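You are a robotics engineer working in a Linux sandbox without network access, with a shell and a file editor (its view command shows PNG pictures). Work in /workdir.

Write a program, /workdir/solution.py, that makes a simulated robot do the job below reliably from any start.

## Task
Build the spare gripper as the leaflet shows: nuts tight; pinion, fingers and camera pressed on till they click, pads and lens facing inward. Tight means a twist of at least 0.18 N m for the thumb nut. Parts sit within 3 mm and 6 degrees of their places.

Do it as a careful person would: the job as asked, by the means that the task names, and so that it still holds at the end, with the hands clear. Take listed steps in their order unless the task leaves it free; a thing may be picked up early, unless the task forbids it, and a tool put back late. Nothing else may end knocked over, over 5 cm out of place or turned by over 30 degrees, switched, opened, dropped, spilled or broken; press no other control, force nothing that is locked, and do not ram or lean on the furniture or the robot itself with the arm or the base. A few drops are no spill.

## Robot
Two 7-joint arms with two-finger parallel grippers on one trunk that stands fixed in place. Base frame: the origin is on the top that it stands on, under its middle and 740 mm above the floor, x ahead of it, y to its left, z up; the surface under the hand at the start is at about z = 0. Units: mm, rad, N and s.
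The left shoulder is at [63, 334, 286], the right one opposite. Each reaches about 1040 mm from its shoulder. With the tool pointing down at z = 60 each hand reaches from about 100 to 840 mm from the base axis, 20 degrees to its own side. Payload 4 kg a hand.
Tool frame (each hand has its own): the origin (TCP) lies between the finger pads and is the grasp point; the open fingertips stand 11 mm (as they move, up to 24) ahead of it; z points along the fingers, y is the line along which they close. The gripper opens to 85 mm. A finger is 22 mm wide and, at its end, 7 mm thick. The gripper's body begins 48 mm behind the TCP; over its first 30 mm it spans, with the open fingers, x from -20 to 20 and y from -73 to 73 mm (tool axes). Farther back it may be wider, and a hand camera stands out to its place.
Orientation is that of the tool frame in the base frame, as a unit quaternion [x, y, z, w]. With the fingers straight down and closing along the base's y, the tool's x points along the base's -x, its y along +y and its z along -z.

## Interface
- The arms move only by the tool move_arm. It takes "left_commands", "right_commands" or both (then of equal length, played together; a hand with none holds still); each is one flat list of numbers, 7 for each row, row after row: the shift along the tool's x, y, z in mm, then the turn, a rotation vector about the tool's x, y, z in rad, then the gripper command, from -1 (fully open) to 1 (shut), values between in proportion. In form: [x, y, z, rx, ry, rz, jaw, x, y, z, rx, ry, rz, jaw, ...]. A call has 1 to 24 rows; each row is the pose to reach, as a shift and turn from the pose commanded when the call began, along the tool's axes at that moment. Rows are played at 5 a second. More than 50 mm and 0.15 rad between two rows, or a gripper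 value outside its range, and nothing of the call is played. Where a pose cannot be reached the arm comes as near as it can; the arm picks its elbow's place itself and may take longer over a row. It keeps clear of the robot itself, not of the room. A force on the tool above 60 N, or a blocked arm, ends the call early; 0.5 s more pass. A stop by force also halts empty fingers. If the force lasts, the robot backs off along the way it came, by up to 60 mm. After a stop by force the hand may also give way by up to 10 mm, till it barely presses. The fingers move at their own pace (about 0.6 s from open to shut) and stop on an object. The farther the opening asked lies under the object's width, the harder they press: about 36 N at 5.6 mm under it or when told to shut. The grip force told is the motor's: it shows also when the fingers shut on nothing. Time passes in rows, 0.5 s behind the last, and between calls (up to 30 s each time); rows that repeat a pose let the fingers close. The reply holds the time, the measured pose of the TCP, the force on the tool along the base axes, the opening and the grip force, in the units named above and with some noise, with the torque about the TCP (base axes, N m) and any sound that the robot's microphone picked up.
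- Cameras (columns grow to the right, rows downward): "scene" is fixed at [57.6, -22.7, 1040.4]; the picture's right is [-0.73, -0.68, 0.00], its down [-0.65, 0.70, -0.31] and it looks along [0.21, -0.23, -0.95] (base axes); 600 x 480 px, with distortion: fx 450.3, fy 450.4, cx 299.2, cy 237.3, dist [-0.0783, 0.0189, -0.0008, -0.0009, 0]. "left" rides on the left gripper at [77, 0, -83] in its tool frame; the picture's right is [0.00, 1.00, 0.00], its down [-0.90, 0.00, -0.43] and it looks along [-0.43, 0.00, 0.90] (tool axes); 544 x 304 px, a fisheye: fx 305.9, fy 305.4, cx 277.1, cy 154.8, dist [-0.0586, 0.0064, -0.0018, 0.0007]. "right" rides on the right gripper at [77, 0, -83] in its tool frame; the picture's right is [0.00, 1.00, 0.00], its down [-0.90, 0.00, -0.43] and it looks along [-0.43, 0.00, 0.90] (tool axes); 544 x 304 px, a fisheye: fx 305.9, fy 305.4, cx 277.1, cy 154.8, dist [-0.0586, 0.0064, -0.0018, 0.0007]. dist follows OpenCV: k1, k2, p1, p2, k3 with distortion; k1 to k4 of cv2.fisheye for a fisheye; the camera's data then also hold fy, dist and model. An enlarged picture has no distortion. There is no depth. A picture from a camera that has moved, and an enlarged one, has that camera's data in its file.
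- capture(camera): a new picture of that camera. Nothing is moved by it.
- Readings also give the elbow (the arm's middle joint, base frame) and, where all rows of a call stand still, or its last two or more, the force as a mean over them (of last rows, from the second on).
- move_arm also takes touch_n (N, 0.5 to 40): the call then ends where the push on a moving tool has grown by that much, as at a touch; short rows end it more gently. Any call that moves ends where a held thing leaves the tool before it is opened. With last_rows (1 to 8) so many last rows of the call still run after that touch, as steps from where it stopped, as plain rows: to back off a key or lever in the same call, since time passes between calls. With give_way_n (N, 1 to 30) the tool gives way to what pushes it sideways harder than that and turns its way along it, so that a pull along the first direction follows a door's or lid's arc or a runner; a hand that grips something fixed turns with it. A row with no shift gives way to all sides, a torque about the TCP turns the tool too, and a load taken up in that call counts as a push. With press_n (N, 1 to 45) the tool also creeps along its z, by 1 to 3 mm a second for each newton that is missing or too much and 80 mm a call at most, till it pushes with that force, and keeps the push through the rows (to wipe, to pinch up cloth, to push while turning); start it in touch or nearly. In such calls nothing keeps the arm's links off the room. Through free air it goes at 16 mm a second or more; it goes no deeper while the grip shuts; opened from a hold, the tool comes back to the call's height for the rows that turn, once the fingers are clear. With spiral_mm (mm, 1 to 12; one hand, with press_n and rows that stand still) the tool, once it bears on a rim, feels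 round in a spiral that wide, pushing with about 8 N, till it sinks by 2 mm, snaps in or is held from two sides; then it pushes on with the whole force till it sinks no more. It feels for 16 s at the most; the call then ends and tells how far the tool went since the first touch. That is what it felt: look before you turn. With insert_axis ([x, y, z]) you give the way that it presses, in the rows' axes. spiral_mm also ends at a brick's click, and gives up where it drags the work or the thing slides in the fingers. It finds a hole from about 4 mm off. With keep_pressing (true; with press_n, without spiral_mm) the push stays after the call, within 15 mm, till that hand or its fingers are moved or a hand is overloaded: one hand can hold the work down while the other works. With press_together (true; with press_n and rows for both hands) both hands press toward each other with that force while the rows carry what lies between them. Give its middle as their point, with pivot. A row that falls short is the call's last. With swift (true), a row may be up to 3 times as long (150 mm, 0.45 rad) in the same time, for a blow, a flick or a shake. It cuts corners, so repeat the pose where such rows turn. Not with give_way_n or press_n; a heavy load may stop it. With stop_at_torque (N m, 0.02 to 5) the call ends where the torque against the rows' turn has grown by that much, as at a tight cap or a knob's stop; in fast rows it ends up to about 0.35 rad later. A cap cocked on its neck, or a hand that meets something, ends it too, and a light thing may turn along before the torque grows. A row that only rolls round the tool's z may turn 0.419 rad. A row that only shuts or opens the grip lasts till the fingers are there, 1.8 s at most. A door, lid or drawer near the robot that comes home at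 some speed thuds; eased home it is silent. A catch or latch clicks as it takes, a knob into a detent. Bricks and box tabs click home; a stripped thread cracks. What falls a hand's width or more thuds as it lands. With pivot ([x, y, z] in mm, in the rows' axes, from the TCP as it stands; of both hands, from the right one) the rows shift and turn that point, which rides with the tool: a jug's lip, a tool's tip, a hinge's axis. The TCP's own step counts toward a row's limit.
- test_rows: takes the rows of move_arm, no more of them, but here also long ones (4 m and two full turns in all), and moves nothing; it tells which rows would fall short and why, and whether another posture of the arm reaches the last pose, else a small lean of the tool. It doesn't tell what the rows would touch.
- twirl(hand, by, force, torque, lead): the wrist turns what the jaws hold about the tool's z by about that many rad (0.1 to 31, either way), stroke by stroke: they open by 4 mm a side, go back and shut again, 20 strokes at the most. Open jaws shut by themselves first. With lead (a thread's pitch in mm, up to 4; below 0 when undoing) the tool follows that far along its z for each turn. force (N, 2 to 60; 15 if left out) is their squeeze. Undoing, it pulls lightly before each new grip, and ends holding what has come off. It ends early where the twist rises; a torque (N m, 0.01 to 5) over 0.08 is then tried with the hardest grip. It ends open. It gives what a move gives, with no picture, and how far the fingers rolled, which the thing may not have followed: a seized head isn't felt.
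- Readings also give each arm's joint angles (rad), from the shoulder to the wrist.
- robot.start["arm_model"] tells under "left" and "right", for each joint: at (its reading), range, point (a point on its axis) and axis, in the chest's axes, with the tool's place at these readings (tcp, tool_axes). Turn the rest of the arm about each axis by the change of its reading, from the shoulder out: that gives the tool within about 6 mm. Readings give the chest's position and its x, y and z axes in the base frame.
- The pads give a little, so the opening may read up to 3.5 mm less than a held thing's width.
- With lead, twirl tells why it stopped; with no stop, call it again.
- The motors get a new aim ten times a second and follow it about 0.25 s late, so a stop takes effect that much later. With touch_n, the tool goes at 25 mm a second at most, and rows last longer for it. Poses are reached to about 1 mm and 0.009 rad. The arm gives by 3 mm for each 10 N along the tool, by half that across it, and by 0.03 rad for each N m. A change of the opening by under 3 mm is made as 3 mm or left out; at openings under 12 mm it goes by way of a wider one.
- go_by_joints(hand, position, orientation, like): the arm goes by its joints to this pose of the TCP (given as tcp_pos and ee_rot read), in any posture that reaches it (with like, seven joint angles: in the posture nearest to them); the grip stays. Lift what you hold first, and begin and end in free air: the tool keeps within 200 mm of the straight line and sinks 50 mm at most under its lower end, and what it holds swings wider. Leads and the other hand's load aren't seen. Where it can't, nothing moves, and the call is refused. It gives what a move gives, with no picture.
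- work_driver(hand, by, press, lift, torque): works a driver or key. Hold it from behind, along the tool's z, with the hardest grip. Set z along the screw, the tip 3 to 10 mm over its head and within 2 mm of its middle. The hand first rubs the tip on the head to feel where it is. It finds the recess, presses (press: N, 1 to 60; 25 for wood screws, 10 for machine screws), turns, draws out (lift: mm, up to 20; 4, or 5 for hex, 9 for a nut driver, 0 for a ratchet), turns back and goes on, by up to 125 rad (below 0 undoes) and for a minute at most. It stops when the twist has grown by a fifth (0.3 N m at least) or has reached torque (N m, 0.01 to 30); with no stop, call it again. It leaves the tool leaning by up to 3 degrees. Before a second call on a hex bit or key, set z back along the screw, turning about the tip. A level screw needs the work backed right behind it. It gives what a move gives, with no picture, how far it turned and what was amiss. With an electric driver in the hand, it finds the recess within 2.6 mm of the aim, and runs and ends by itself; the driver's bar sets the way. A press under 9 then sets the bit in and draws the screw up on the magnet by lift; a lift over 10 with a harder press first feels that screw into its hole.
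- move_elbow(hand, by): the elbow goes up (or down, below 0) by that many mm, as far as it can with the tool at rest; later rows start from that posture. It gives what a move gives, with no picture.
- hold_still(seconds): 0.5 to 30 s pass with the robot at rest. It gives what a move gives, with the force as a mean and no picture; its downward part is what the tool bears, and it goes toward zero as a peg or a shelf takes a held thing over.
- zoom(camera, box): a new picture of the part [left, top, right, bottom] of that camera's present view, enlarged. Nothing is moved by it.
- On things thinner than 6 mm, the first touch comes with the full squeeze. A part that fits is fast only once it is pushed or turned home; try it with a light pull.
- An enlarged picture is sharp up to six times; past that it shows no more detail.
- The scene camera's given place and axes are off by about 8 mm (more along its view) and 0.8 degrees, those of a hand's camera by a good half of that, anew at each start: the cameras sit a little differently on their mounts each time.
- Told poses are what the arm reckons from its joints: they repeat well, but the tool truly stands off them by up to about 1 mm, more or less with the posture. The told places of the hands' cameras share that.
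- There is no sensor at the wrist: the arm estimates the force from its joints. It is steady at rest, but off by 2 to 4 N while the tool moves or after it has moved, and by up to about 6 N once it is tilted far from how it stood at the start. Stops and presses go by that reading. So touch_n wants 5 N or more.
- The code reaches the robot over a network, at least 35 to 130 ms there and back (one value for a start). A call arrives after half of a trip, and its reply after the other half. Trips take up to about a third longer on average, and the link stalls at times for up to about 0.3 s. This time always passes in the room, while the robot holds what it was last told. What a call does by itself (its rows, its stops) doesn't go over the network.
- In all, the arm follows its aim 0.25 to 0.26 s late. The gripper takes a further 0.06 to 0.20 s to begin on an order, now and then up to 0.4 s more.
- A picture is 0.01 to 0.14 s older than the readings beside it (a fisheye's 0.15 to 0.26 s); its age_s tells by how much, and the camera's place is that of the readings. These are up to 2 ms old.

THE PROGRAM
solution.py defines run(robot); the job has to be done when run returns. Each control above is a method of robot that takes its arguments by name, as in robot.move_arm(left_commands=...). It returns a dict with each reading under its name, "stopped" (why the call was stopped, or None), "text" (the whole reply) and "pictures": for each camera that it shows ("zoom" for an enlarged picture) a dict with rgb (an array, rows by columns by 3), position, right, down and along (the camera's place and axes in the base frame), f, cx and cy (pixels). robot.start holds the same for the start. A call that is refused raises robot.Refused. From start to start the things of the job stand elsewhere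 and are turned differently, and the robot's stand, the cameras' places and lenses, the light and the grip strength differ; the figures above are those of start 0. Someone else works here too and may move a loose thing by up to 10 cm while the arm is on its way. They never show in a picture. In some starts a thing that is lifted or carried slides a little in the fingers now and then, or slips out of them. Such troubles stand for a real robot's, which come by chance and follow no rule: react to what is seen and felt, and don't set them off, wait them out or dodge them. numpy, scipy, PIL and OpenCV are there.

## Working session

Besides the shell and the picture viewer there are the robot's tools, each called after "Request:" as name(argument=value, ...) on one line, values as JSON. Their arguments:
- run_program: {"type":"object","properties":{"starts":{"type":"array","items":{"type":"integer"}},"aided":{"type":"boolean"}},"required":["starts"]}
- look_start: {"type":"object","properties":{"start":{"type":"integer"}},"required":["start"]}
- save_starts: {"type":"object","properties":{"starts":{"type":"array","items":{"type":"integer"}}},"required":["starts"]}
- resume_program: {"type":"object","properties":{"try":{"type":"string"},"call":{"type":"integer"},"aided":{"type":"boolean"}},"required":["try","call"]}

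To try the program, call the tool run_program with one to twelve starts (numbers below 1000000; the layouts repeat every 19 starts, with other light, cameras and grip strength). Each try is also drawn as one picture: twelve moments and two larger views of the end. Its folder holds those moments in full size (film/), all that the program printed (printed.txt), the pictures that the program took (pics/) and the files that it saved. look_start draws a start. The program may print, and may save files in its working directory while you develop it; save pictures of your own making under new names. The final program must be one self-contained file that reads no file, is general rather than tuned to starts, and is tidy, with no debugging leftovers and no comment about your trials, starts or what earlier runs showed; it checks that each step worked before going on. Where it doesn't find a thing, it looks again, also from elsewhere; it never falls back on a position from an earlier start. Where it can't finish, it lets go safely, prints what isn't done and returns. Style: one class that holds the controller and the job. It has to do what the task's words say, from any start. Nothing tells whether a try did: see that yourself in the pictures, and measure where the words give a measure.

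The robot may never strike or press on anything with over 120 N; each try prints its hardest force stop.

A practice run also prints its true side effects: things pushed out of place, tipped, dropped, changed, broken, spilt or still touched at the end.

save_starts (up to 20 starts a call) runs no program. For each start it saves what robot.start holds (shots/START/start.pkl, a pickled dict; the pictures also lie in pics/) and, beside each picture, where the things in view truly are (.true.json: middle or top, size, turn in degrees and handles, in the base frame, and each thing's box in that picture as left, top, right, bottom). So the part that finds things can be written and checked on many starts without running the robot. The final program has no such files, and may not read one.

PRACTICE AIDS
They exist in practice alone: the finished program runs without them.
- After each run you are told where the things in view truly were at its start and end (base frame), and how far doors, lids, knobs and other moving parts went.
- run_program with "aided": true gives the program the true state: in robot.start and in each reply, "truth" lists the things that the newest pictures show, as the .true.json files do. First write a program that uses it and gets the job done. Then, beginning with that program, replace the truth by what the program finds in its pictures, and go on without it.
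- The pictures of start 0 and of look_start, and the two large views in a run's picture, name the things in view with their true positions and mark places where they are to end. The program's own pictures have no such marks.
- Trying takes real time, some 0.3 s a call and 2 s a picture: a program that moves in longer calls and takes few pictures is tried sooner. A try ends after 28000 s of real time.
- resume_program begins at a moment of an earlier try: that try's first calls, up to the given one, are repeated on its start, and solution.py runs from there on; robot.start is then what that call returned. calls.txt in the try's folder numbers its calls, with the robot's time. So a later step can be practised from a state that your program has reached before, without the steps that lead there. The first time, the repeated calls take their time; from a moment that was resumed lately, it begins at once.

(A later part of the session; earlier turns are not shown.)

```bash
cd /workdir && wc -l src/*.py dev/*.py && cat src/a_geom.py src/b_models.py
```

```text
   160 src/a_geom.py
   162 src/b_models.py
   194 src/c_vision.py
   160 src/cc_find.py
   102 src/d_arm.py
   412 src/e_job.py
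   349 src/f_work.py
   111 dev/base0.py
     4 dev/build.py
   118 dev/devrun.py
    16 dev/e1.py
    20 dev/e2.py
    12 dev/e3.py
    18 dev/e4.py
    33 dev/e5.py
    42 dev/m_dims.py
    16 dev/m_gather.py
    22 dev/m_housing.py
    17 dev/m_housing2.py
    28 dev/m_pads.py
    27 dev/m_pads2.py
    41 dev/m_parts.py
    18 dev/mont.py
     8 dev/t1.py
    15 dev/t2.py
    15 dev/t3.py
    16 dev/t4.py
    23 dev/t5.py
    13 dev/t6.py
    19 dev/t_rec.py
   115 dev/tools.py
     6 dev/x1.py
    23 dev/x2.py
  2335 total
"""Builds the spare gripper: finds the parts with the hand cameras and fits them in the leaflet's order."""
import itertools
import re
from functools import lru_cache
from types import SimpleNamespace as Record

import cv2
import numpy as np
from scipy import ndimage
from scipy.spatial import ConvexHull
from scipy.spatial.transform import Rotation

X, Y, Z = np.eye(3)


# ---------------------------------------------------------------- poses (4 x 4 matrices, mm)

def unit(v):
    return v / np.maximum(np.linalg.norm(v, axis=-1, keepdims=True), 1e-12)


def pose(position=(0, 0, 0), rotation=np.eye(3)):
    T = np.eye(4)
    T[:3, :3], T[:3, 3] = rotation, position
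    return T


def shift(x=0.0, y=0.0, z=0.0):
    return pose((x, y, z))


def turn(axis, degrees):
    return pose(rotation=Rotation.from_rotvec(np.radians(degrees) * unit(np.asarray(axis, float))).as_matrix())


def twist(step):
    """The pose given by a shift and a rotation vector."""
    return pose(step[:3], Rotation.from_rotvec(step[3:6]).as_matrix())


def twist_of(T):
    return np.r_[T[:3, 3], Rotation.from_matrix(T[:3, :3]).as_rotvec()]


def inverse(T):
    return pose(-T[:3, :3].T @ T[:3, 3], T[:3, :3].T)


def apply(T, points):
    return np.asarray(points, float) @ T[:3, :3].T + T[:3, 3]


def angle(a, b):
    """Degrees between two directions."""
    return float(np.degrees(np.arccos(np.clip(unit(a) @ unit(b), -1, 1))))


def gap(A, B):
    """Distance (mm) and angle (degrees) between two poses."""
    step = twist_of(inverse(A) @ B)
    return np.linalg.norm(step[:3]), np.degrees(np.linalg.norm(step[3:]))


def heading(T):
    return float(np.degrees(np.arctan2(T[1, 0], T[0, 0])))


def aligning(a, b):
    """The smallest turn that takes direction a to direction b."""
    axis = np.cross(a, b)
    if np.linalg.norm(axis) < 1e-9:
        axis = np.cross(a, X if abs(unit(a)[0]) < 0.9 else Y)
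    return turn(axis, angle(a, b))


# ---------------------------------------------------------------- shapes made of convex solids

def slab(x0, x1, y0, y1, z):
    return [[x0, y0, z], [x1, y0, z], [x1, y1, z], [x0, y1, z]]


def box(x0, x1, y0, y1, z0, z1, top=0.0, foot=0.0, steep=1.0):
    """Corners of a box whose upper or lower rim may be chamfered."""
    corners = slab(x0, x1, y0, y1, z0 + steep * foot) + slab(x0, x1, y0, y1, z1 - steep * top)
    for c, z in ((top, z1), (foot, z0)):
        if c:
            corners += slab(x0 + c, x1 - c, y0 + c, y1 - c, z)
    return np.array(corners, float)


def lathe(levels, x=0.0, y=0.0, sides=16):
    """Corners of a round solid, given as (radius, height) pairs."""
    a = np.arange(sides) * 2 * np.pi / sides
    return np.concatenate([np.c_[x + r * np.cos(a), y + r * np.sin(a), np.full(sides, z)] for r, z in levels])


def disc(r, z0, z1, x=0.0, y=0.0, sides=16):
    return lathe([(r, z0), (r, z1)], x, y, sides)


def shape(solids):
    """A shape from (corners, paint) pairs: its face planes, and its edges as pairs of corner numbers."""
    planes, starts, paints, edges, frames, count = [], [], [], [], [], 0
    for corners, paint in solids:
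        hull = ConvexHull(corners)
        faces = np.array([e for i, e in enumerate(hull.equations)
                          if not (np.abs(hull.equations[:i] - e).max(1) < 1e-4).any()])
        on = np.abs(corners @ faces[:, :3].T + faces[:, 3]) < 1e-3
        shared = on.astype(int) @ on.T
        pairs = np.argwhere(np.triu(shared, 1) >= 2)
        edges += list(count + pairs)
        frames.append(np.concatenate([np.linspace(a, b, 2 + int(np.linalg.norm(b - a) / 4)) for a, b in corners[pairs]]))
        starts.append(len(planes))
        planes += list(faces)
        paints += [paint] * len(faces)
        count += len(corners)
    corners = np.concatenate([c for c, _ in solids])
    beads = np.unique(np.concatenate(frames).round(1), axis=0)
    low, high = corners.min(0), corners.max(0)
    return Record(solids=solids, corners=corners, planes=np.array(planes), starts=np.array(starts),
                  paints=np.array(paints), edges=np.array(edges), frames=frames, beads=beads,
                  low=low, high=high, middle=(low + high) / 2, radius=np.linalg.norm(high - low) / 2)


def cast(form, origin, rays):
    """Where rays from one origin first meet a shape: the multiple of each ray (inf for a miss) and the face."""
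    slope = (rays @ form.planes[:, :3].T).astype(np.float32)
    slope[np.abs(slope) < 1e-7] = 1e-7
    t = -(form.planes[:, :3] @ origin + form.planes[:, 3]).astype(np.float32) / slope
    entering = np.where(slope < 0, t, -np.inf)
    enter = np.maximum.reduceat(entering, form.starts, axis=1)
    leave = np.minimum.reduceat(np.where(slope > 0, t, np.inf), form.starts, axis=1)
    enter[(enter > leave) | (enter <= 0)] = np.inf
    first, reach = enter.argmin(1), enter.min(1)
    owner = np.searchsorted(form.starts, np.arange(len(form.planes)), side="right") - 1
    return reach, np.where(owner == first[:, None], entering, -np.inf).argmax(1)


def clearance(form, T, points, enough):
    """How far points lie outside of a shape at pose T, at least; negative inside, and rough beyond `enough`."""
    local = (points - T[:3, 3]) @ T[:3, :3]
    room = np.linalg.norm(local - np.clip(local, form.low, form.high), axis=-1)
    near = room < enough
    if near.any():
        heights = form.planes[:, :3] @ local[near].T + form.planes[:, 3:]
        faces = np.maximum.reduceat(heights, form.starts, axis=0).min(0)
        room[near] = np.where(room[near] > 0, np.maximum(room[near], faces), faces)
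    return room


def apart(form, T, things, enough=6.0):
    """The narrowest gap between a shape at pose T and the things, up to `enough`."""
    least = enough
    for thing in things:
        if np.linalg.norm(apply(T, form.middle) - apply(thing.T, thing.form.middle)) < form.radius + thing.form.radius:
            least = min(least, clearance(thing.form, thing.T, apply(T, form.beads), enough).min(),
                        clearance(form, T, apply(thing.T, thing.form.beads), enough).min())
    return least


# ---------------------------------------------------------------- the kit
# The housing's frame: origin on the table under the motor's axis, x along the racks, y toward the bracket.

HALF = turn(Z, 180)
OVER = turn(X, 180)


def moved(T, solids):
    return [(apply(T, corners), paint) for corners, paint in solids]


def doubled(solids):
    """Solids together with their copies half a turn round z."""
    return solids + moved(HALF, solids)


def hold(centre, across, width, depths):
    """A place to grip: the axis that the jaws close along, and how far past the centre their tips may go."""
    return Record(T=pose(centre, np.c_[np.cross(across, -Z if across[2] == 0 else X), across,
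                                       -Z if across[2] == 0 else X]), width=width, depths=depths)


def kind(name, solids, holds, alike=(np.eye(4),), body=None):
    """A kind of part; alike lists the turns that leave it the same, body is a plainer shape for keeping clear."""
    form = shape(body or solids)
    counts = np.ceil((form.high - form.low) / 29)
    cell = (form.high - form.low) / counts
    balls = form.low + cell * (np.array(list(np.ndindex(*counts.astype(int)))) + 0.5)
    return Record(name=name, look=shape(solids), paint=solids[0][1], form=form, holds=holds, alike=list(alike),
                  balls=balls, ball_radius=np.linalg.norm(cell) / 2, top=(0, 0, form.high[2]),
                  period=360 / sum(same[2, 2] > 0 for same in alike))


def wheel(count, height):
    return [turn(Z, 360 * k / count) @ flip for flip in (np.eye(4), shift(z=height) @ OVER) for k in range(count)]


STUD_X, SOCKET_Y, MAT_TOP = 74.1, 60.1, 6.0
HOUSING = shape([(c, "metal") for c in (
    box(-94.6, 94.6, -49.3, 74.1, MAT_TOP, 18), box(-22.9, 22.9, -28, 28, 18, 23.6),
    box(-17.9, -12.5, 51.2, 69.1, 18, 41.6), box(12.5, 17.9, 51.2, 69.1, 18, 41.6),
    box(-12.5, 12.5, 51.2, 55.7, 18, 41.6), box(-12.5, 12.5, 64.5, 69.1, 18, 41.6))] + doubled([(c, "metal") for c in (
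        box(22.9, 86, -28, 28, 18, 61.8), box(48.8, 86, -28, 28, 61.8, 72), box(22.5, 49.9, 24, 28, 61.8, 72, top=1),
        box(22.5, 49.9, -28, -24, 61.8, 72, top=1), box(22.5, 49.9, -13, -7.55, 61.8, 69, top=1),
        box(-22.9, 22.9, 15.5, 20.6, 23.6, 30.5, top=1), lathe([(3, 72), (3, 86.2), (2, 87.2)], x=STUD_X))]))

MOTOR = kind("motor", [(box(-22, 22, -15, 15, 0, 35.2, foot=1.5, steep=1.5), "dark"), (disc(7.1, 35.2, 38.2), "steel"),
                       (lathe([(3, 38.2), (3, 45), (2, 46.4)]), "steel")]
             + doubled([(box(-17.1, 17.1, 15, 15.05, 13.3, 25.6), "label")]),
             [hold((x, 0, 24), Y, 30, (9, 3)) for x in (0, -9, 9)] + [hold((0, 0, 20), X, 44, (9, 3))],
             [np.eye(4), HALF])
TOOTH = np.array([[x, y, z] for z in (0, 9) for x, y in ((11.3, -1.46), (11.3, 1.46), (13.27, 0.54), (13.27, -0.54))])
PINION = kind("pinion", [(disc(11.6, 0, 9, sides=20), "brass"), (disc(3.3, -0.03, 9.03), "hole")]
              + [(apply(turn(Z, 18 * k), TOOTH), "brass") for k in range(20)],
              [hold((0, 0, 4.5), Y, 26, (3, 1.5, 0, -1.5))], wheel(20, 9), [(disc(13, 0, 9, sides=20), "brass")])
RACK = kind("rack", [(box(-8, 76.1, -23.6, -13.2, 0, 9.1, foot=1), "cream"), (box(-8, 8.1, -14.2, 7.1, 0, 9.1, foot=1), "cream"),
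                     (box(-6, 6, -6, 6, 9.1, 32.1, top=1.45, steep=1.6), "cream")],
            [hold((0, 0, 21), axis, 12, (9, 6, 3)) for axis in (Y, X)] + [hold((36, -17.7, 4.5), Y, 11.6, (3, 1, -1))])
COVER = kind("cover", [(box(-86, 86, -27.8, 27.8, 0, 5), "dark")]
             + doubled([(disc(3.8, -0.03, 5.03, x=STUD_X), "hole"), (box(20.4, 47.7, -7.3, 7.3, -0.03, 5.03), "hole")]),
             [hold((0, 0, 2.5), Y, 56, (7, 4, 1.2, -0.5))], wheel(2, 5))
NUT = kind("nut", [(disc(13.1, 5, 16, sides=12), "steel"), (disc(7, 0, 5), "steel"), (disc(3.3, -0.03, 16.03), "hole")],
           [hold((0, 0, 9), apply(turn(Z, 15), Y), 25.2, (6.5, 4.5, 2.5, 0.5))], wheel(12, 16)[:12])
FINGER = kind("finger", [(box(-10.9, 10.9, -10.9, 10.9, 0, 20.8), "orange"), (box(8.9, 11.7, -8.4, 8.4, 36.3, 66.6), "dark"),
                         (np.array(slab(-10.85, 8.9, -8.6, 8.6, 20.8) + slab(2.1, 8.9, -8.6, 8.6, 67.7)), "orange"),
                         (box(-6.4, 6.4, -6.4, 6.4, -0.03, 1), "hole")],
              [hold((3, 0, 46), Y, 17.7, (13, 6))] + [hold((0, 0, 13), axis, 22, (7, 4, 1)) for axis in (X, Y)])
BRACKET = kind("bracket", [(box(-12, 12, -4, 4, 0, 65), "blue"), (box(-6, 6, -4, 4, 65, 75, top=1.15, steep=1.6), "blue")],
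               [hold((0, 0, 52), X, 24, (12, 2.5, 0)), hold((0, 0, 52), Y, 8, (12,))], [np.eye(4), HALF])
CAMERA = kind("camera", [(box(-18.9, 18.9, -11.9, 11.9, 0, 29.9), "grey"), (box(-6.4, 6.4, -4.4, 4.4, -0.03, 1), "hole"),
                         (apply(shift(z=18) @ turn(X, 90), disc(9, 11.9, 17, sides=24)), "dark")],
              [hold((0, 0, 16), X, 38, (9, 4)), hold((0, 0, 15), Z, 30, (9, 4))])

KINDS = {k.name: k for k in (MOTOR, PINION, RACK, COVER, NUT, FINGER, BRACKET, CAMERA)}


@lru_cache(maxsize=None)
def rests(name):
    """The poses in which a kind of part can lie on a level top, with its middle over the origin."""
    kind, found = KINDS[name], []
    solids = [corners for corners, paint in kind.form.solids if paint != "hole"]
    corners = np.concatenate(solids)
    centre = np.average([c.mean(0) for c in solids], 0, [ConvexHull(c).volume for c in solids])
    for plane in sorted(ConvexHull(corners).equations, key=lambda plane: plane[2]):
        T = aligning(plane[:3], -Z)
        points = apply(T, corners)
        foot = ConvexHull(points[points[:, 2] < points[:, 2].min() + 0.1, :2], qhull_options="QJ")
        steady = (foot.equations @ np.r_[apply(T, centre)[:2], 1]).max() < -0.7
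        if steady and all(angle(same[:3, :3] @ plane[:3], -P[2, :3]) > 8 for P in found for same in kind.alike):
            found.append(shift(*-apply(T, kind.form.middle)[:2], -points[:, 2].min()) @ T)
    return found


def nearest_alike(kind, T, wanted):
    """The same pose of a part, named so that it lies nearest to a wanted one."""
    return max((T @ same for same in kind.alike), key=lambda P: np.trace(P[:3, :3].T @ wanted[:3, :3]))


def step(name, part, seat, entry, on=None, button=None, thread=0.0):
    """A step of the leaflet.

    The seat is given in the frame of the housing, or of the part of the step named by `on`. The part meets its
    guides `entry` over the seat, is clicked home by a push on its `button`, or is screwed down by `thread`.
    """
    return Record(name=name, kind=part, seat=seat, entry=entry, on=on, button=button, thread=thread)


STEPS = [step("motor", MOTOR, shift(z=24), 48),
         step("pinion", PINION, shift(z=38.4), 9, "motor", (0, 0, 9)),
         step("first rack", RACK, shift(-34, 0, 62), 11),
         step("second rack", RACK, HALF @ shift(-34, 0, 62), 11),
         step("cover", COVER, shift(z=72), 22),
         step("first nut", NUT, shift(STUD_X, 0, 77), 5, thread=6),
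         step("second nut", NUT, shift(-STUD_X, 0, 77), 5, thread=6),
         step("first finger", FINGER, shift(z=16), 16, "first rack", (5.5, 0, 67.6)),
         step("second finger", FINGER, shift(z=16), 16, "second rack", (5.5, 0, 67.6)),
         step("bracket", BRACKET, shift(0, SOCKET_Y, 18), 24),
         step("camera", CAMERA, shift(z=65), 10, "bracket", (0, 0, 30))]

# The bench round the housing, as (x0, x1, y0, y1): its top, the kit's mat and the mat of the kit next to it.
TABLE, MAT, NEXT_MAT = (-1200, 565, -337, 563), (-290, 290, -87, 133), (-950, -330, -85, 133)
FLAT = [shape([(c, "bench")]) for c in (box(-1200, 600, -400, 600, -60, 0), box(*MAT, 0, MAT_TOP), box(*NEXT_MAT, 0, MAT_TOP))]
FITTINGS = [shape([(c, "bench")]) for c in (
    box(222, 258, 7.5, 33.5, MAT_TOP, 24), box(135, 145, 73, 127, MAT_TOP, 17.5), box(235, 245, 73, 127, MAT_TOP, 17.5),
    box(-377, -346, -79, 128, 0, 25), box(-367, -356, -74, 124, 0, 152), box(-950, -377, -85, 133, 0, 45),
    box(-835, -405, 350, 560, 0, 270), box(-1200, 660, 570, 630, 0, 1500), box(590, 650, -900, 630, 0, 1500))]
LEAFLET = shape([(np.array(slab(-210, 210, -97, 97, 0) + slab(-210, 210, 36, 42, 266)), "paper")])


# ---------------------------------------------------------------- the robot's shape

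def tip(width):
    """How far the fingertips stand ahead of the TCP at an opening."""
    return np.sqrt(57.15 ** 2 - (width / 2 - 5.5) ** 2) - 32.8


def pad_solids(width):
    rim = [(s * x, z + tip(width)) for x, z in ((11, -37.5), (11, -3), (10.1, -0.9), (8, 0)) for s in (1, -1)]
    return [(np.array([[x, width / 2 + y, z] for y in sides for x, z in rim]), paint)
            for sides, paint in (((0, 1.55), "dark"), ((1.55, 6.6), "steel"))]


@lru_cache(maxsize=None)
def hand_shape(width):
    """The hand in the tool's frame, at an opening."""
    y, z, out = width / 2, tip(width), 63 + width / 8.5
    links = slab(-14, 14, y + 2, y + 18, z - 38) + slab(-14, 14, y + 2, y + 31, z - 44)
    links += slab(-19, 19, 10, out, -65) + slab(-19, 19, 10, out, -88)
    return shape(doubled(pad_solids(width) + [(box(-7.5, 7.5, y + 6, y + 13.5, z - 40, z - 6), "dark"),
                                              (np.array(links), "dark")])
                 + [(c, "dark") for c in (box(-20, 20, -40, 40, -100, -46), disc(40, -230, -85, sides=10),
                                          box(-56, -32, -18, 18, -118, -80), box(62, 97, -15, 15, -115, -78),
                                          box(35, 80, -46, 46, -165, -138))])


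MAST = [shape([(c, "robot")]) for c in (
    disc(52, 0, 88, sides=12), box(-115, 72, -35, 35, 86, 112),
    np.array(slab(-22, 22, -22, 22, 105) + slab(-240, -196, -22, 22, 980)), box(-260, 120, -70, 70, 960, 1150))]
CAMERA_TURN = Rotation.from_euler("xyz", (-25.5, 0, 90), degrees=True).as_matrix()
CAMERA_PLACE = pose((77, 0, -82.5), CAMERA_TURN)
```

```bash
cd /workdir && cat src/c_vision.py src/cc_find.py
```

```text
# ---------------------------------------------------------------- pictures and edge fitting

def make_view(picture, mount=np.eye(4)):
    """A picture with its camera; mount corrects the camera's told place."""
    axes = Rotation.from_matrix(np.c_[picture["right"], picture["down"], picture["along"]]).as_matrix()
    told = pose(picture["position"], axes)
    image = cv2.GaussianBlur(np.log(picture["rgb"].astype(np.float32) + 12), (0, 0), 0.7)
    return Record(rgb=picture["rgb"], image=image, told=told, T=told @ mount, model=picture.get("model"),
                  f=np.array([picture["f"], picture.get("fy", picture["f"])]),
                  centre=np.array([picture["cx"], picture["cy"]]), dist=picture.get("dist"),
                  size=np.array(picture["rgb"].shape[1::-1]), blinds=[])


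def project(view, points):
    """Pixels of base-frame points; far outside the picture for points behind the camera."""
    local = apply(inverse(view.T), points)
    xy = local[..., :2] / np.maximum(local[..., 2:], 1e-3)
    r = np.maximum(np.linalg.norm(xy, axis=-1, keepdims=True), 1e-9)
    if view.model == "fisheye":
        a, k = np.arctan(r), view.dist
        xy = xy / r * a * (1 + k[0] * a ** 2 + k[1] * a ** 4 + k[2] * a ** 6 + k[3] * a ** 8)
    elif view.model == "radial":
        xy = xy * (1 + view.dist[0] * np.minimum(r, 1.2) ** 2 + view.dist[1] * np.minimum(r, 1.2) ** 4)
    return np.clip(np.where(local[..., 2:] > 1, xy * view.f + view.centre, -1e4), -1e4, 1e4)


def within(view, pixels, margin=0.0):
    return ((pixels >= margin) & (pixels <= view.size - 1 - margin)).all(-1)


def sample(image, pixels):
    pixels = pixels.astype(np.float32)
    return cv2.remap(image, pixels[..., 0], pixels[..., 1], cv2.INTER_LINEAR, borderMode=cv2.BORDER_REPLICATE)


def hidden(view, points, blinds):
    """Which points lie behind one of the (shape, pose) pairs."""
    behind = np.zeros(len(points), bool)
    for form, T in blinds:
        back = inverse(T)
        eye = apply(back, view.T[:3, 3])
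        rays = apply(back, points) - eye
        to_middle = form.middle - eye
        near = np.flatnonzero(np.linalg.norm(np.cross(unit(rays), to_middle), axis=1) < form.radius)
        if len(near):
            behind[near] |= cast(form, eye, rays[near])[0] < 1 - 0.5 / np.linalg.norm(rays[near], axis=1)
    return behind


def outline(form, T, view, blinds=(), spacing=7.0):
    """Points on those edges of a shape that the view should show, about `spacing` pixels apart."""
    eye = apply(inverse(T), view.T[:3, 3])
    a, b = form.corners[form.edges[:, 0]], form.corners[form.edges[:, 1]]
    scale = view.f[0] / np.linalg.norm(form.middle - eye)
    length = np.linalg.norm(np.cross(b - a, unit((a + b) / 2 - eye)), axis=1) * scale
    counts = np.where(length > 3.5, np.maximum(np.round(length / spacing), 1), 0).astype(int)
    edge = np.repeat(np.arange(len(a)), counts)
    part = (np.arange(len(edge)) - np.repeat(np.cumsum(counts) - counts, counts) + 0.5) / counts[edge]
    points = a[edge] + part[:, None] * (b - a)[edge]
    keep = within(view, project(view, apply(T, points)), 4)
    points, along = points[keep], unit((b - a)[edge[keep]])
    rays = points - eye
    aside = unit(np.cross(rays, along)) * max(0.12, 0.5 / scale)
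    (t0, f0), (t1, f1) = cast(form, eye, rays - aside), cast(form, eye, rays + aside)
    far = np.linalg.norm(rays, axis=1)
    d0, d1 = (np.minimum(t0, 9) - 1) * far, (np.minimum(t1, 9) - 1) * far
    slack = 0.5 + 4 * np.linalg.norm(aside, axis=1)
    bend = (form.planes[f0, :3] * form.planes[f1, :3]).sum(1)
    rim = np.isinf(t0) != np.isinf(t1)
    step = (np.abs(d0 - d1) > 2 * slack) & (np.abs(form.planes[f0] - form.planes[f1]).max(1) > 0.05)
    painted = form.paints[f0] != form.paints[f1]
    keep = (np.abs(np.minimum(d0, d1)) < slack) & (rim | step | painted | (bend < 0.8))
    keep[keep] = ~hidden(view, apply(T, points[keep]), list(view.blinds) + list(blinds))
    return Record(points=points[keep], along=along[keep])


def find_edges(view, marks, T, reach):
    """Looks across each mark for the picture's edges, up to `reach` pixels to either side."""
    pixels = project(view, apply(T, marks.points))
    tangent = unit(project(view, apply(T, marks.points + 0.2 * marks.along)) - pixels)
    normal = tangent[:, ::-1] * [1, -1]
    offsets = np.arange(-reach - 2, reach + 3, dtype=float)
    line = pixels[:, None] + offsets[:, None] * normal[:, None]
    profile = sum(sample(view.image, line + k * tangent[:, None]) for k in (-2.4, -1.2, 0, 1.2, 2.4)) / 5
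    slope = np.linalg.norm(profile[:, 2:] - profile[:, :-2], axis=2) / 2
    before, here, after = slope[:, :-2], slope[:, 1:-1], slope[:, 2:]
    place = offsets[2:-2] + 0.5 * (before - after) / np.minimum(before - 2 * here + after, -1e-9)
    ground = np.percentile(slope, 25, axis=1)[:, None]
    strength = np.where((here >= before) & (here > after), np.clip((here - 1.5 * ground - 0.008) / 0.05, 0, 1), 0)
    strength = np.where(here > 0.3 * ndimage.maximum_filter1d(here, 9, axis=1), strength, 0)
    return Record(pixels=pixels, normal=normal, place=np.where(strength > 0, place, 0), strength=strength)


def match(found, moved, spread):
    """For marks that have moved by so many pixels: the offset of the likeliest edge, and the trust in it."""
    miss = found.place - moved[:, None]
    fit = found.strength / (1 + (miss / spread) ** 2) ** 2
    best = fit.argmax(1)[:, None]
    return np.take_along_axis(miss, best, 1)[:, 0], np.take_along_axis(fit, best, 1)[:, 0]


def fit_edges(form, views, place, start, stiffness, schedule, blinds=()):
    """Adjusts numbers till a shape's edges lie on those of the pictures.

    place(numbers, view) gives the shape's pose and the camera's; stiffness holds the numbers near zero;
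    schedule lists the search widths in mm. Returns the numbers, the share of the edges that were met,
    and the length of all edges in view.
    """
    numbers = np.array(start, float)
    share = length = 0.0

    def pixels(values, view, marks):
        T, view.T = place(values, view)
        return project(view, apply(T, marks.points))

    for width in schedule:
        sights, length = [], 0.0
        for view in views:
            T, view.T = place(numbers, view)
            scale = view.f[0] / np.linalg.norm(apply(T, form.middle) - view.T[:3, 3])
            spacing = max(7.0, form.radius * scale / 30)
            marks = outline(form, T, view, blinds, spacing)
            if len(marks.points) > 5:
                length += len(marks.points) * spacing / scale
                reach = int(np.clip(width * scale * 1.5, 4, 60))
                found = find_edges(view, marks, T, reach)
                slopes = np.stack([((pixels(numbers + d, view, marks) - found.pixels) * found.normal).sum(1) / 1e-4
                                   for d in 1e-4 * np.eye(len(numbers))], 1)
                sights.append((found, slopes, max(width * scale, 1.6)))
        if not sights:
            break
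        change = np.zeros(len(numbers))
        for narrowing in (1.0, 1.0, 0.8, 0.6, 0.5):
            firmness, pull, met = np.diag(stiffness + 1e-9), -stiffness * (numbers + change), []
            for found, slopes, spread in sights:
                moved = slopes @ change
                miss, trust = match(found, moved, spread * narrowing)
                weight = trust / (spread * narrowing) ** 2 / 4
                firmness += (slopes.T * weight) @ slopes
                pull += slopes.T @ (weight * miss)
                met.append(np.sqrt(match(found, moved, max(spread, 2.0))[1]))
            change += np.linalg.solve(firmness, pull)
        numbers += change
        share = float(np.concatenate(met).mean())
    for view in views:
        view.T = place(numbers, view)[1]
    return numbers, share, length


def fit_pose(form, T, views, slack, schedule, blinds=()):
    """Fits a shape's pose; slack gives how far it may be off (mm and degrees, in base axes about its middle)."""
    middle = shift(*apply(T, form.middle))
    local = inverse(middle) @ T
    stiffness = 1 / (np.asarray(slack, float) * np.r_[1, 1, 1, [np.pi / 180] * 3]) ** 2
    step, share, length = fit_edges(form, views, lambda s, view: (middle @ twist(s) @ local, view.T), np.zeros(6),
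                                    stiffness, schedule, blinds)
    return Record(T=middle @ twist(step) @ local, share=share, length=length)




def edge_maps(view, reach):
    """For six directions: how clear an edge lies across that direction within `reach` pixels of each pixel."""
    gx, gy = (cv2.Sobel(view.image, cv2.CV_32F, *order) / 8 for order in ((1, 0), (0, 1)))
    xx, xy, yy = (gx * gx).sum(2), (gx * gy).sum(2), (gy * gy).sum(2)
    slope = np.sqrt(cv2.GaussianBlur(xx + yy, (0, 0), 1))
    strength = np.clip((slope - 1.5 * np.median(slope) - 0.008) / 0.04, 0, 1)
    direction = np.arctan2(cv2.GaussianBlur(2 * xy, (0, 0), 1), cv2.GaussianBlur(xx - yy, (0, 0), 1))
    brush = cv2.getStructuringElement(cv2.MORPH_ELLIPSE, (2 * int(reach) + 1,) * 2)
    return np.array([cv2.GaussianBlur(cv2.dilate(strength * (np.cos(direction - k * np.pi / 3) > 0.77), brush), (0, 0),
                                      max(reach / 2, 0.8)) for k in range(6)])


def edge_scores(view, maps, marks, T, shifts):
    """For each shift of a shape's pose: the summed strength of the picture's edges under its marks."""
    points = apply(T, marks.points)
    tangent = project(view, apply(T, marks.points + 0.2 * marks.along)) - project(view, points)
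    bins = np.round(np.arctan2(tangent[:, 0], -tangent[:, 1]) * 6 / np.pi).astype(int) % 6
    pixels = np.clip(project(view, points + shifts[:, None]).round().astype(int), 0, view.size - 1)
    return maps[bins, pixels[..., 1], pixels[..., 0]].sum(1)


def fit_mount(sights):
    """The camera's pose on the hand from pictures of the pads, and the share of their edges that it explains."""
    pad = shape(moved(shift(y=-5.5, z=-tip(11)), pad_solids(11)))
    grid, scores = np.mgrid[-14:15, -14:15, -18:19:2].reshape(3, -1).T, 0
    for view in sights:
        view.T = CAMERA_PLACE
        marks = outline(pad, view.pad, view, spacing=20)
        scores = scores + edge_scores(view, edge_maps(view, view.f[0] / 200), marks, view.pad, -grid @ CAMERA_TURN.T)
    step, share, _ = fit_edges(pad, sights, lambda s, view: (view.pad, CAMERA_PLACE @ twist(s)),
                               np.r_[grid[scores.argmax()], 0, 0, 0], 1 / np.repeat([8, 0.012], 3) ** 2,
                               (2, 1, 0.6, 0.4, 0.3))
    return CAMERA_PLACE @ twist(step), share
# ---------------------------------------------------------------- finding things by colour
# Tones are lightness, warmth and greenness: logarithms of colour ratios, counted from the bare table's.

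TONES = np.array([[1 / 3, 1, -0.5], [1 / 3, 0, 1], [1 / 3, -1, -0.5]], np.float32)
MAT_TONES = ((MAT, (0.1, 0.47, 0.04)), (NEXT_MAT, (0.0, 0.25, 0.15)))
PAINTS = {"dark": ((-9, 0.05, -0.1), (-0.2, 0.36, 0.07)), "grey": ((-0.9, 0.1, -0.1), (0.4, 0.35, 0.07)),
          "steel": ((-0.7, 0.09, -0.1), (9, 0.39, 0.07)), "cream": ((-0.6, 0.2, -0.1), (9, 0.41, 0.07)),
          "brass": ((-9, 0.68, 0.12), (9, 9, 9)), "orange": ((-9, 0.75, -9), (9, 9, 0.14)),
          "blue": ((-9, -9, -9), (9, -0.12, 9))}


def inset(rectangle, x, y):
    """How far points lie inside of a rectangle."""
    return np.minimum.reduce([x - rectangle[0], rectangle[1] - x, y - rectangle[2], rectangle[3] - y])


def shadow_mask(view, blinds):
    """The pixels that the (shape, pose) pairs cover."""
    mask = np.zeros(view.size[::-1], np.float32)
    for form, T in blinds:
        for beads in form.frames:
            points = apply(T, beads)
            pixels = project(view, points[(points - view.T[:3, 3]) @ view.T[:3, 2] > 32])
            if len(pixels) > 2:
                cv2.fillConvexPoly(mask, cv2.convexHull(pixels.round().astype(np.int32)), 1)
    return mask


def top_view(view, frame, centre, half, cell, height=3.0):
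    """A picture laid flat on a square of the bench, with what differs there from the bare bench."""
    steps = np.arange(-half, half + 1, cell)
    x, y = np.meshgrid(centre[0] + steps, centre[1] + steps)
    points = apply(frame, np.stack([x, y, np.full_like(x, height)], 2))
    pixels = project(view, points)
    scale = view.f[0] / np.linalg.norm(points[len(x) // 2, len(x) // 2] - view.T[:3, 3])
    tones = sample(cv2.GaussianBlur(view.image, (0, 0), max(0.5 * cell * scale, 0.5)), pixels) @ TONES - view.table
    seen = within(view, pixels, 1) & (sample(view.mask, pixels) < 0.01) & (inset(TABLE, x, y) > 8)
    bare, rim = np.zeros_like(tones), np.zeros_like(seen)
    for mat, tone in MAT_TONES:
        bare[inset(mat, x, y) > 0] = tone
        rim |= np.abs(inset(mat, x, y)) < 3 + 3 / scale
    odd = tones - bare
    sheen = cv2.medianBlur(np.clip(128 + 200 * odd[..., 1] * seen, 0, 255).astype(np.uint8), int(55 / cell) * 2 + 1)
    warmer = odd[..., 1] - np.clip((sheen - 128.0) / 200, -0.06, 0.1)
    strong = (tones[..., 1] > 0.7) | (tones[..., 1] < -0.15) | (tones[..., 0] < -0.85) | (tones[..., 0] > 0.55)
    return Record(x=x, y=y, points=points, tones=tones, odd=odd, known=seen & (strong | ~rim),
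                  thing=seen & (strong | ~rim & (np.abs(warmer) > 0.07)))


def table_tone(top, earlier):
    """The bare table's tone in a top view that counts from an earlier one; that stays if too little bench shows."""
    odd = top.odd[top.known]
    if len(odd) < 150:
        return earlier
    warmths = np.linspace(-0.5, 0.5, 51)
    alike = np.abs(odd[:, 1] - warmths[:, None]) < 0.05
    return earlier + np.median(odd[alike[alike.sum(1).argmax()]], 0)


def painted(top, paints):
    """Where a top view shows a thing of one of these paints."""
    ranges = [PAINTS[paint] for paint in paints if paint in PAINTS]
    return top.thing & np.any([((top.tones > low) & (top.tones < high)).all(2) for low, high in ranges], 0)


def blobs(top, cell):
    """Patches of a top view that may be parts, each with the kinds that its colour and size allow."""
    found, solid = [], np.ones((int(5 / cell) + 1,) * 2, np.uint8)
    for paints in (("brass",), ("orange",), ("blue",), ("dark", "steel", "cream")):
        labels, count = ndimage.label(cv2.morphologyEx(painted(top, paints).astype(np.uint8), cv2.MORPH_OPEN, solid))
        for label in np.flatnonzero(np.bincount(labels.ravel())[1:] * cell ** 2 > 110) + 1:
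            patch = labels == label
            kinds = [kind for kind in KINDS.values() if kind.paint in paints
                     and painted(top, [kind.paint])[patch].sum() > max(0.25 * patch.sum(), kind.form.radius ** 2 / 4 / cell ** 2)]
            found.append(Record(points=top.points[patch], kinds=kinds))
    return found


def match_outlines(kind, poses, views, tops, frame):
    """Slides the shadows of poses over top views; gives each one's best score and the pose moved to that place."""
    solids = [corners for corners, paint in kind.form.solids if paint != "hole"]
    ends, corners = np.cumsum([len(c) for c in solids])[:-1], np.concatenate(solids)
    found = []
    for T in poses:
        if kind.paint == "steel" and abs(T[2, 2]) > 0.6:  # Its sides mirror the bench, so only the upper face shows.
            body = solids[0]
            ends, corners = [], body[(body[:, 2] - body[:, 2].mean()) * T[2, 2] > 0]
        elif kind.paint == "steel":
            ends, corners = [], solids[0]
        score, pull, firmness = 0.0, np.zeros(3), np.diag([1e-4, 1e-4, 0.01])
        middle = apply(T, kind.form.middle)
        for view, top in zip(views, tops):
            eye, points = view.T[:3, 3], np.r_[apply(T, corners), [middle]]
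            flat = eye + (points - eye) * ((top.points[0, 0, 2] - eye[2]) / (points[:, 2] - eye[2]))[:, None]
            cells = apply(inverse(frame), flat)[:, :2] / top.cell
            cells -= cells.min(0)
            stamp = np.zeros(np.minimum(cells.max(0)[::-1].astype(int) + 2, top.x.shape), np.float32)
            for part in np.split((16 * cells[:-1]).astype(np.int32), ends):
                cv2.fillConvexPoly(stamp, cv2.convexHull(part), 1, shift=4)
            fits = cv2.matchTemplate(top.evidence, stamp, cv2.TM_CCORR)
            best = np.unravel_index(fits.argmax(), fits.shape)
            spot = top.points[0, 0] + frame[:3, :2] @ (cells[-1] + best[::-1]) * top.cell
            across = np.eye(3) - np.outer(unit(spot - eye), unit(spot - eye))
            score, pull, firmness = score + fits[best] * top.cell ** 2, pull + across @ (spot - middle), firmness + across
        found.append(Record(score=score, T=shift(*np.linalg.solve(firmness, pull)) @ T))
    return sorted(found, key=lambda guess: -guess.score)


def distinct(kind, guesses, degrees, count):
    """The first few guesses that are turned differently from each other."""
    kept = []
    for guess in guesses:
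        if len(kept) < count and all(gap(nearest_alike(kind, guess.T, k.T), k.T)[1] > degrees for k in kept):
            kept.append(guess)
    return kept


def merit(fit):
    """By how many mm a fit's edges are borne out more than by chance."""
    return (fit.share - 0.5) * fit.length


def recognise(kind, views, frame, near, spread, blinds):
    """Poses of a part that lies within `spread` of a point of the surface under it, the likeliest first."""
    form, cell, tops = kind.form, max(kind.form.radius / 30, 1.0), []
    for view in views:
        away = near - view.T[:3, 3]
        spot = apply(inverse(frame), near + away * min(form.radius / 2, 20) / -away[2])
        top = top_view(view, frame, spot, 1.4 * form.radius + spread, cell, near[2])
        top.cell, own = cell, painted(top, set(kind.look.paints))
        top.evidence = np.where(own, 1, np.where(top.thing, -0.1, -0.7) * top.known).astype(np.float32)
        tops.append(top)
    tilts = [turn(apply(turn(Z, azimuth), X), tilt) for azimuth in range(0, 360, 45) for tilt in (14, 28)]
    guesses = []
    for rest in rests(kind.name):
        period = kind.period if abs(rest[2, 2]) > 0.99 else 360
        yaws = np.linspace(0, period, int(period * form.radius / 350) + 1, endpoint=False)
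        poses = [shift(*near) @ turn(Z, yaw) @ rest for yaw in yaws]
        guesses.append(distinct(kind, match_outlines(kind, poses, views, tops, frame), 40, 2))
    upright, guesses = guesses[0][0], sorted(sum(guesses, []), key=lambda guess: -guess.score)
    leaning = []
    for guess in distinct(kind, [upright] + guesses, 1, 4):
        middle = shift(*apply(guess.T, form.middle))
        poses = [middle @ tilt @ inverse(middle) @ guess.T for tilt in tilts]
        leaning += match_outlines(kind, poses, views, tops, frame)[:2]
    guesses = distinct(kind, [upright] + guesses[:7] + leaning, 5, 16)
    guesses = [guess for guess in guesses if guess.score > 0.6 * max(g.score for g in guesses) > 0]
    scales = [view.f[0] / np.linalg.norm(near - view.T[:3, 3]) for view in views]
    maps = [edge_maps(view, 1.2 * scale) for view, scale in zip(views, scales)] if guesses else []
    shifts = np.mgrid[-6:6.1:1.5, -6:6.1:1.5, -4:4.1:2].reshape(3, -1).T
    fits = []
    for guess in guesses:
        scores = sum(edge_scores(view, edges, outline(kind.look, guess.T, view, blinds, 2.5 * scale), guess.T, shifts)
                     for view, edges, scale in zip(views, maps, scales))
        T = shift(*shifts[(scores * (1 - 0.01 * np.linalg.norm(shifts, axis=1))).argmax()]) @ guess.T
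        fits.append(fit_pose(kind.look, T, views, [8, 8, 6, 12, 12, 12], (3.5, 2, 1.2), blinds))
    spins = (0, 1 / 3, 2 / 3) if len(kind.alike) > 4 else (0,)
    fits = [fit_pose(kind.look, fit.T @ turn(Z, spin * kind.period), views, [6, 6, 4, 8, 8, 8], (1.2, 0.7, 0.4), blinds)
            for fit in distinct(kind, sorted(fits, key=merit, reverse=True), 4, 4) for spin in spins]
    return distinct(kind, sorted(fits, key=merit, reverse=True), 20, 2)
```

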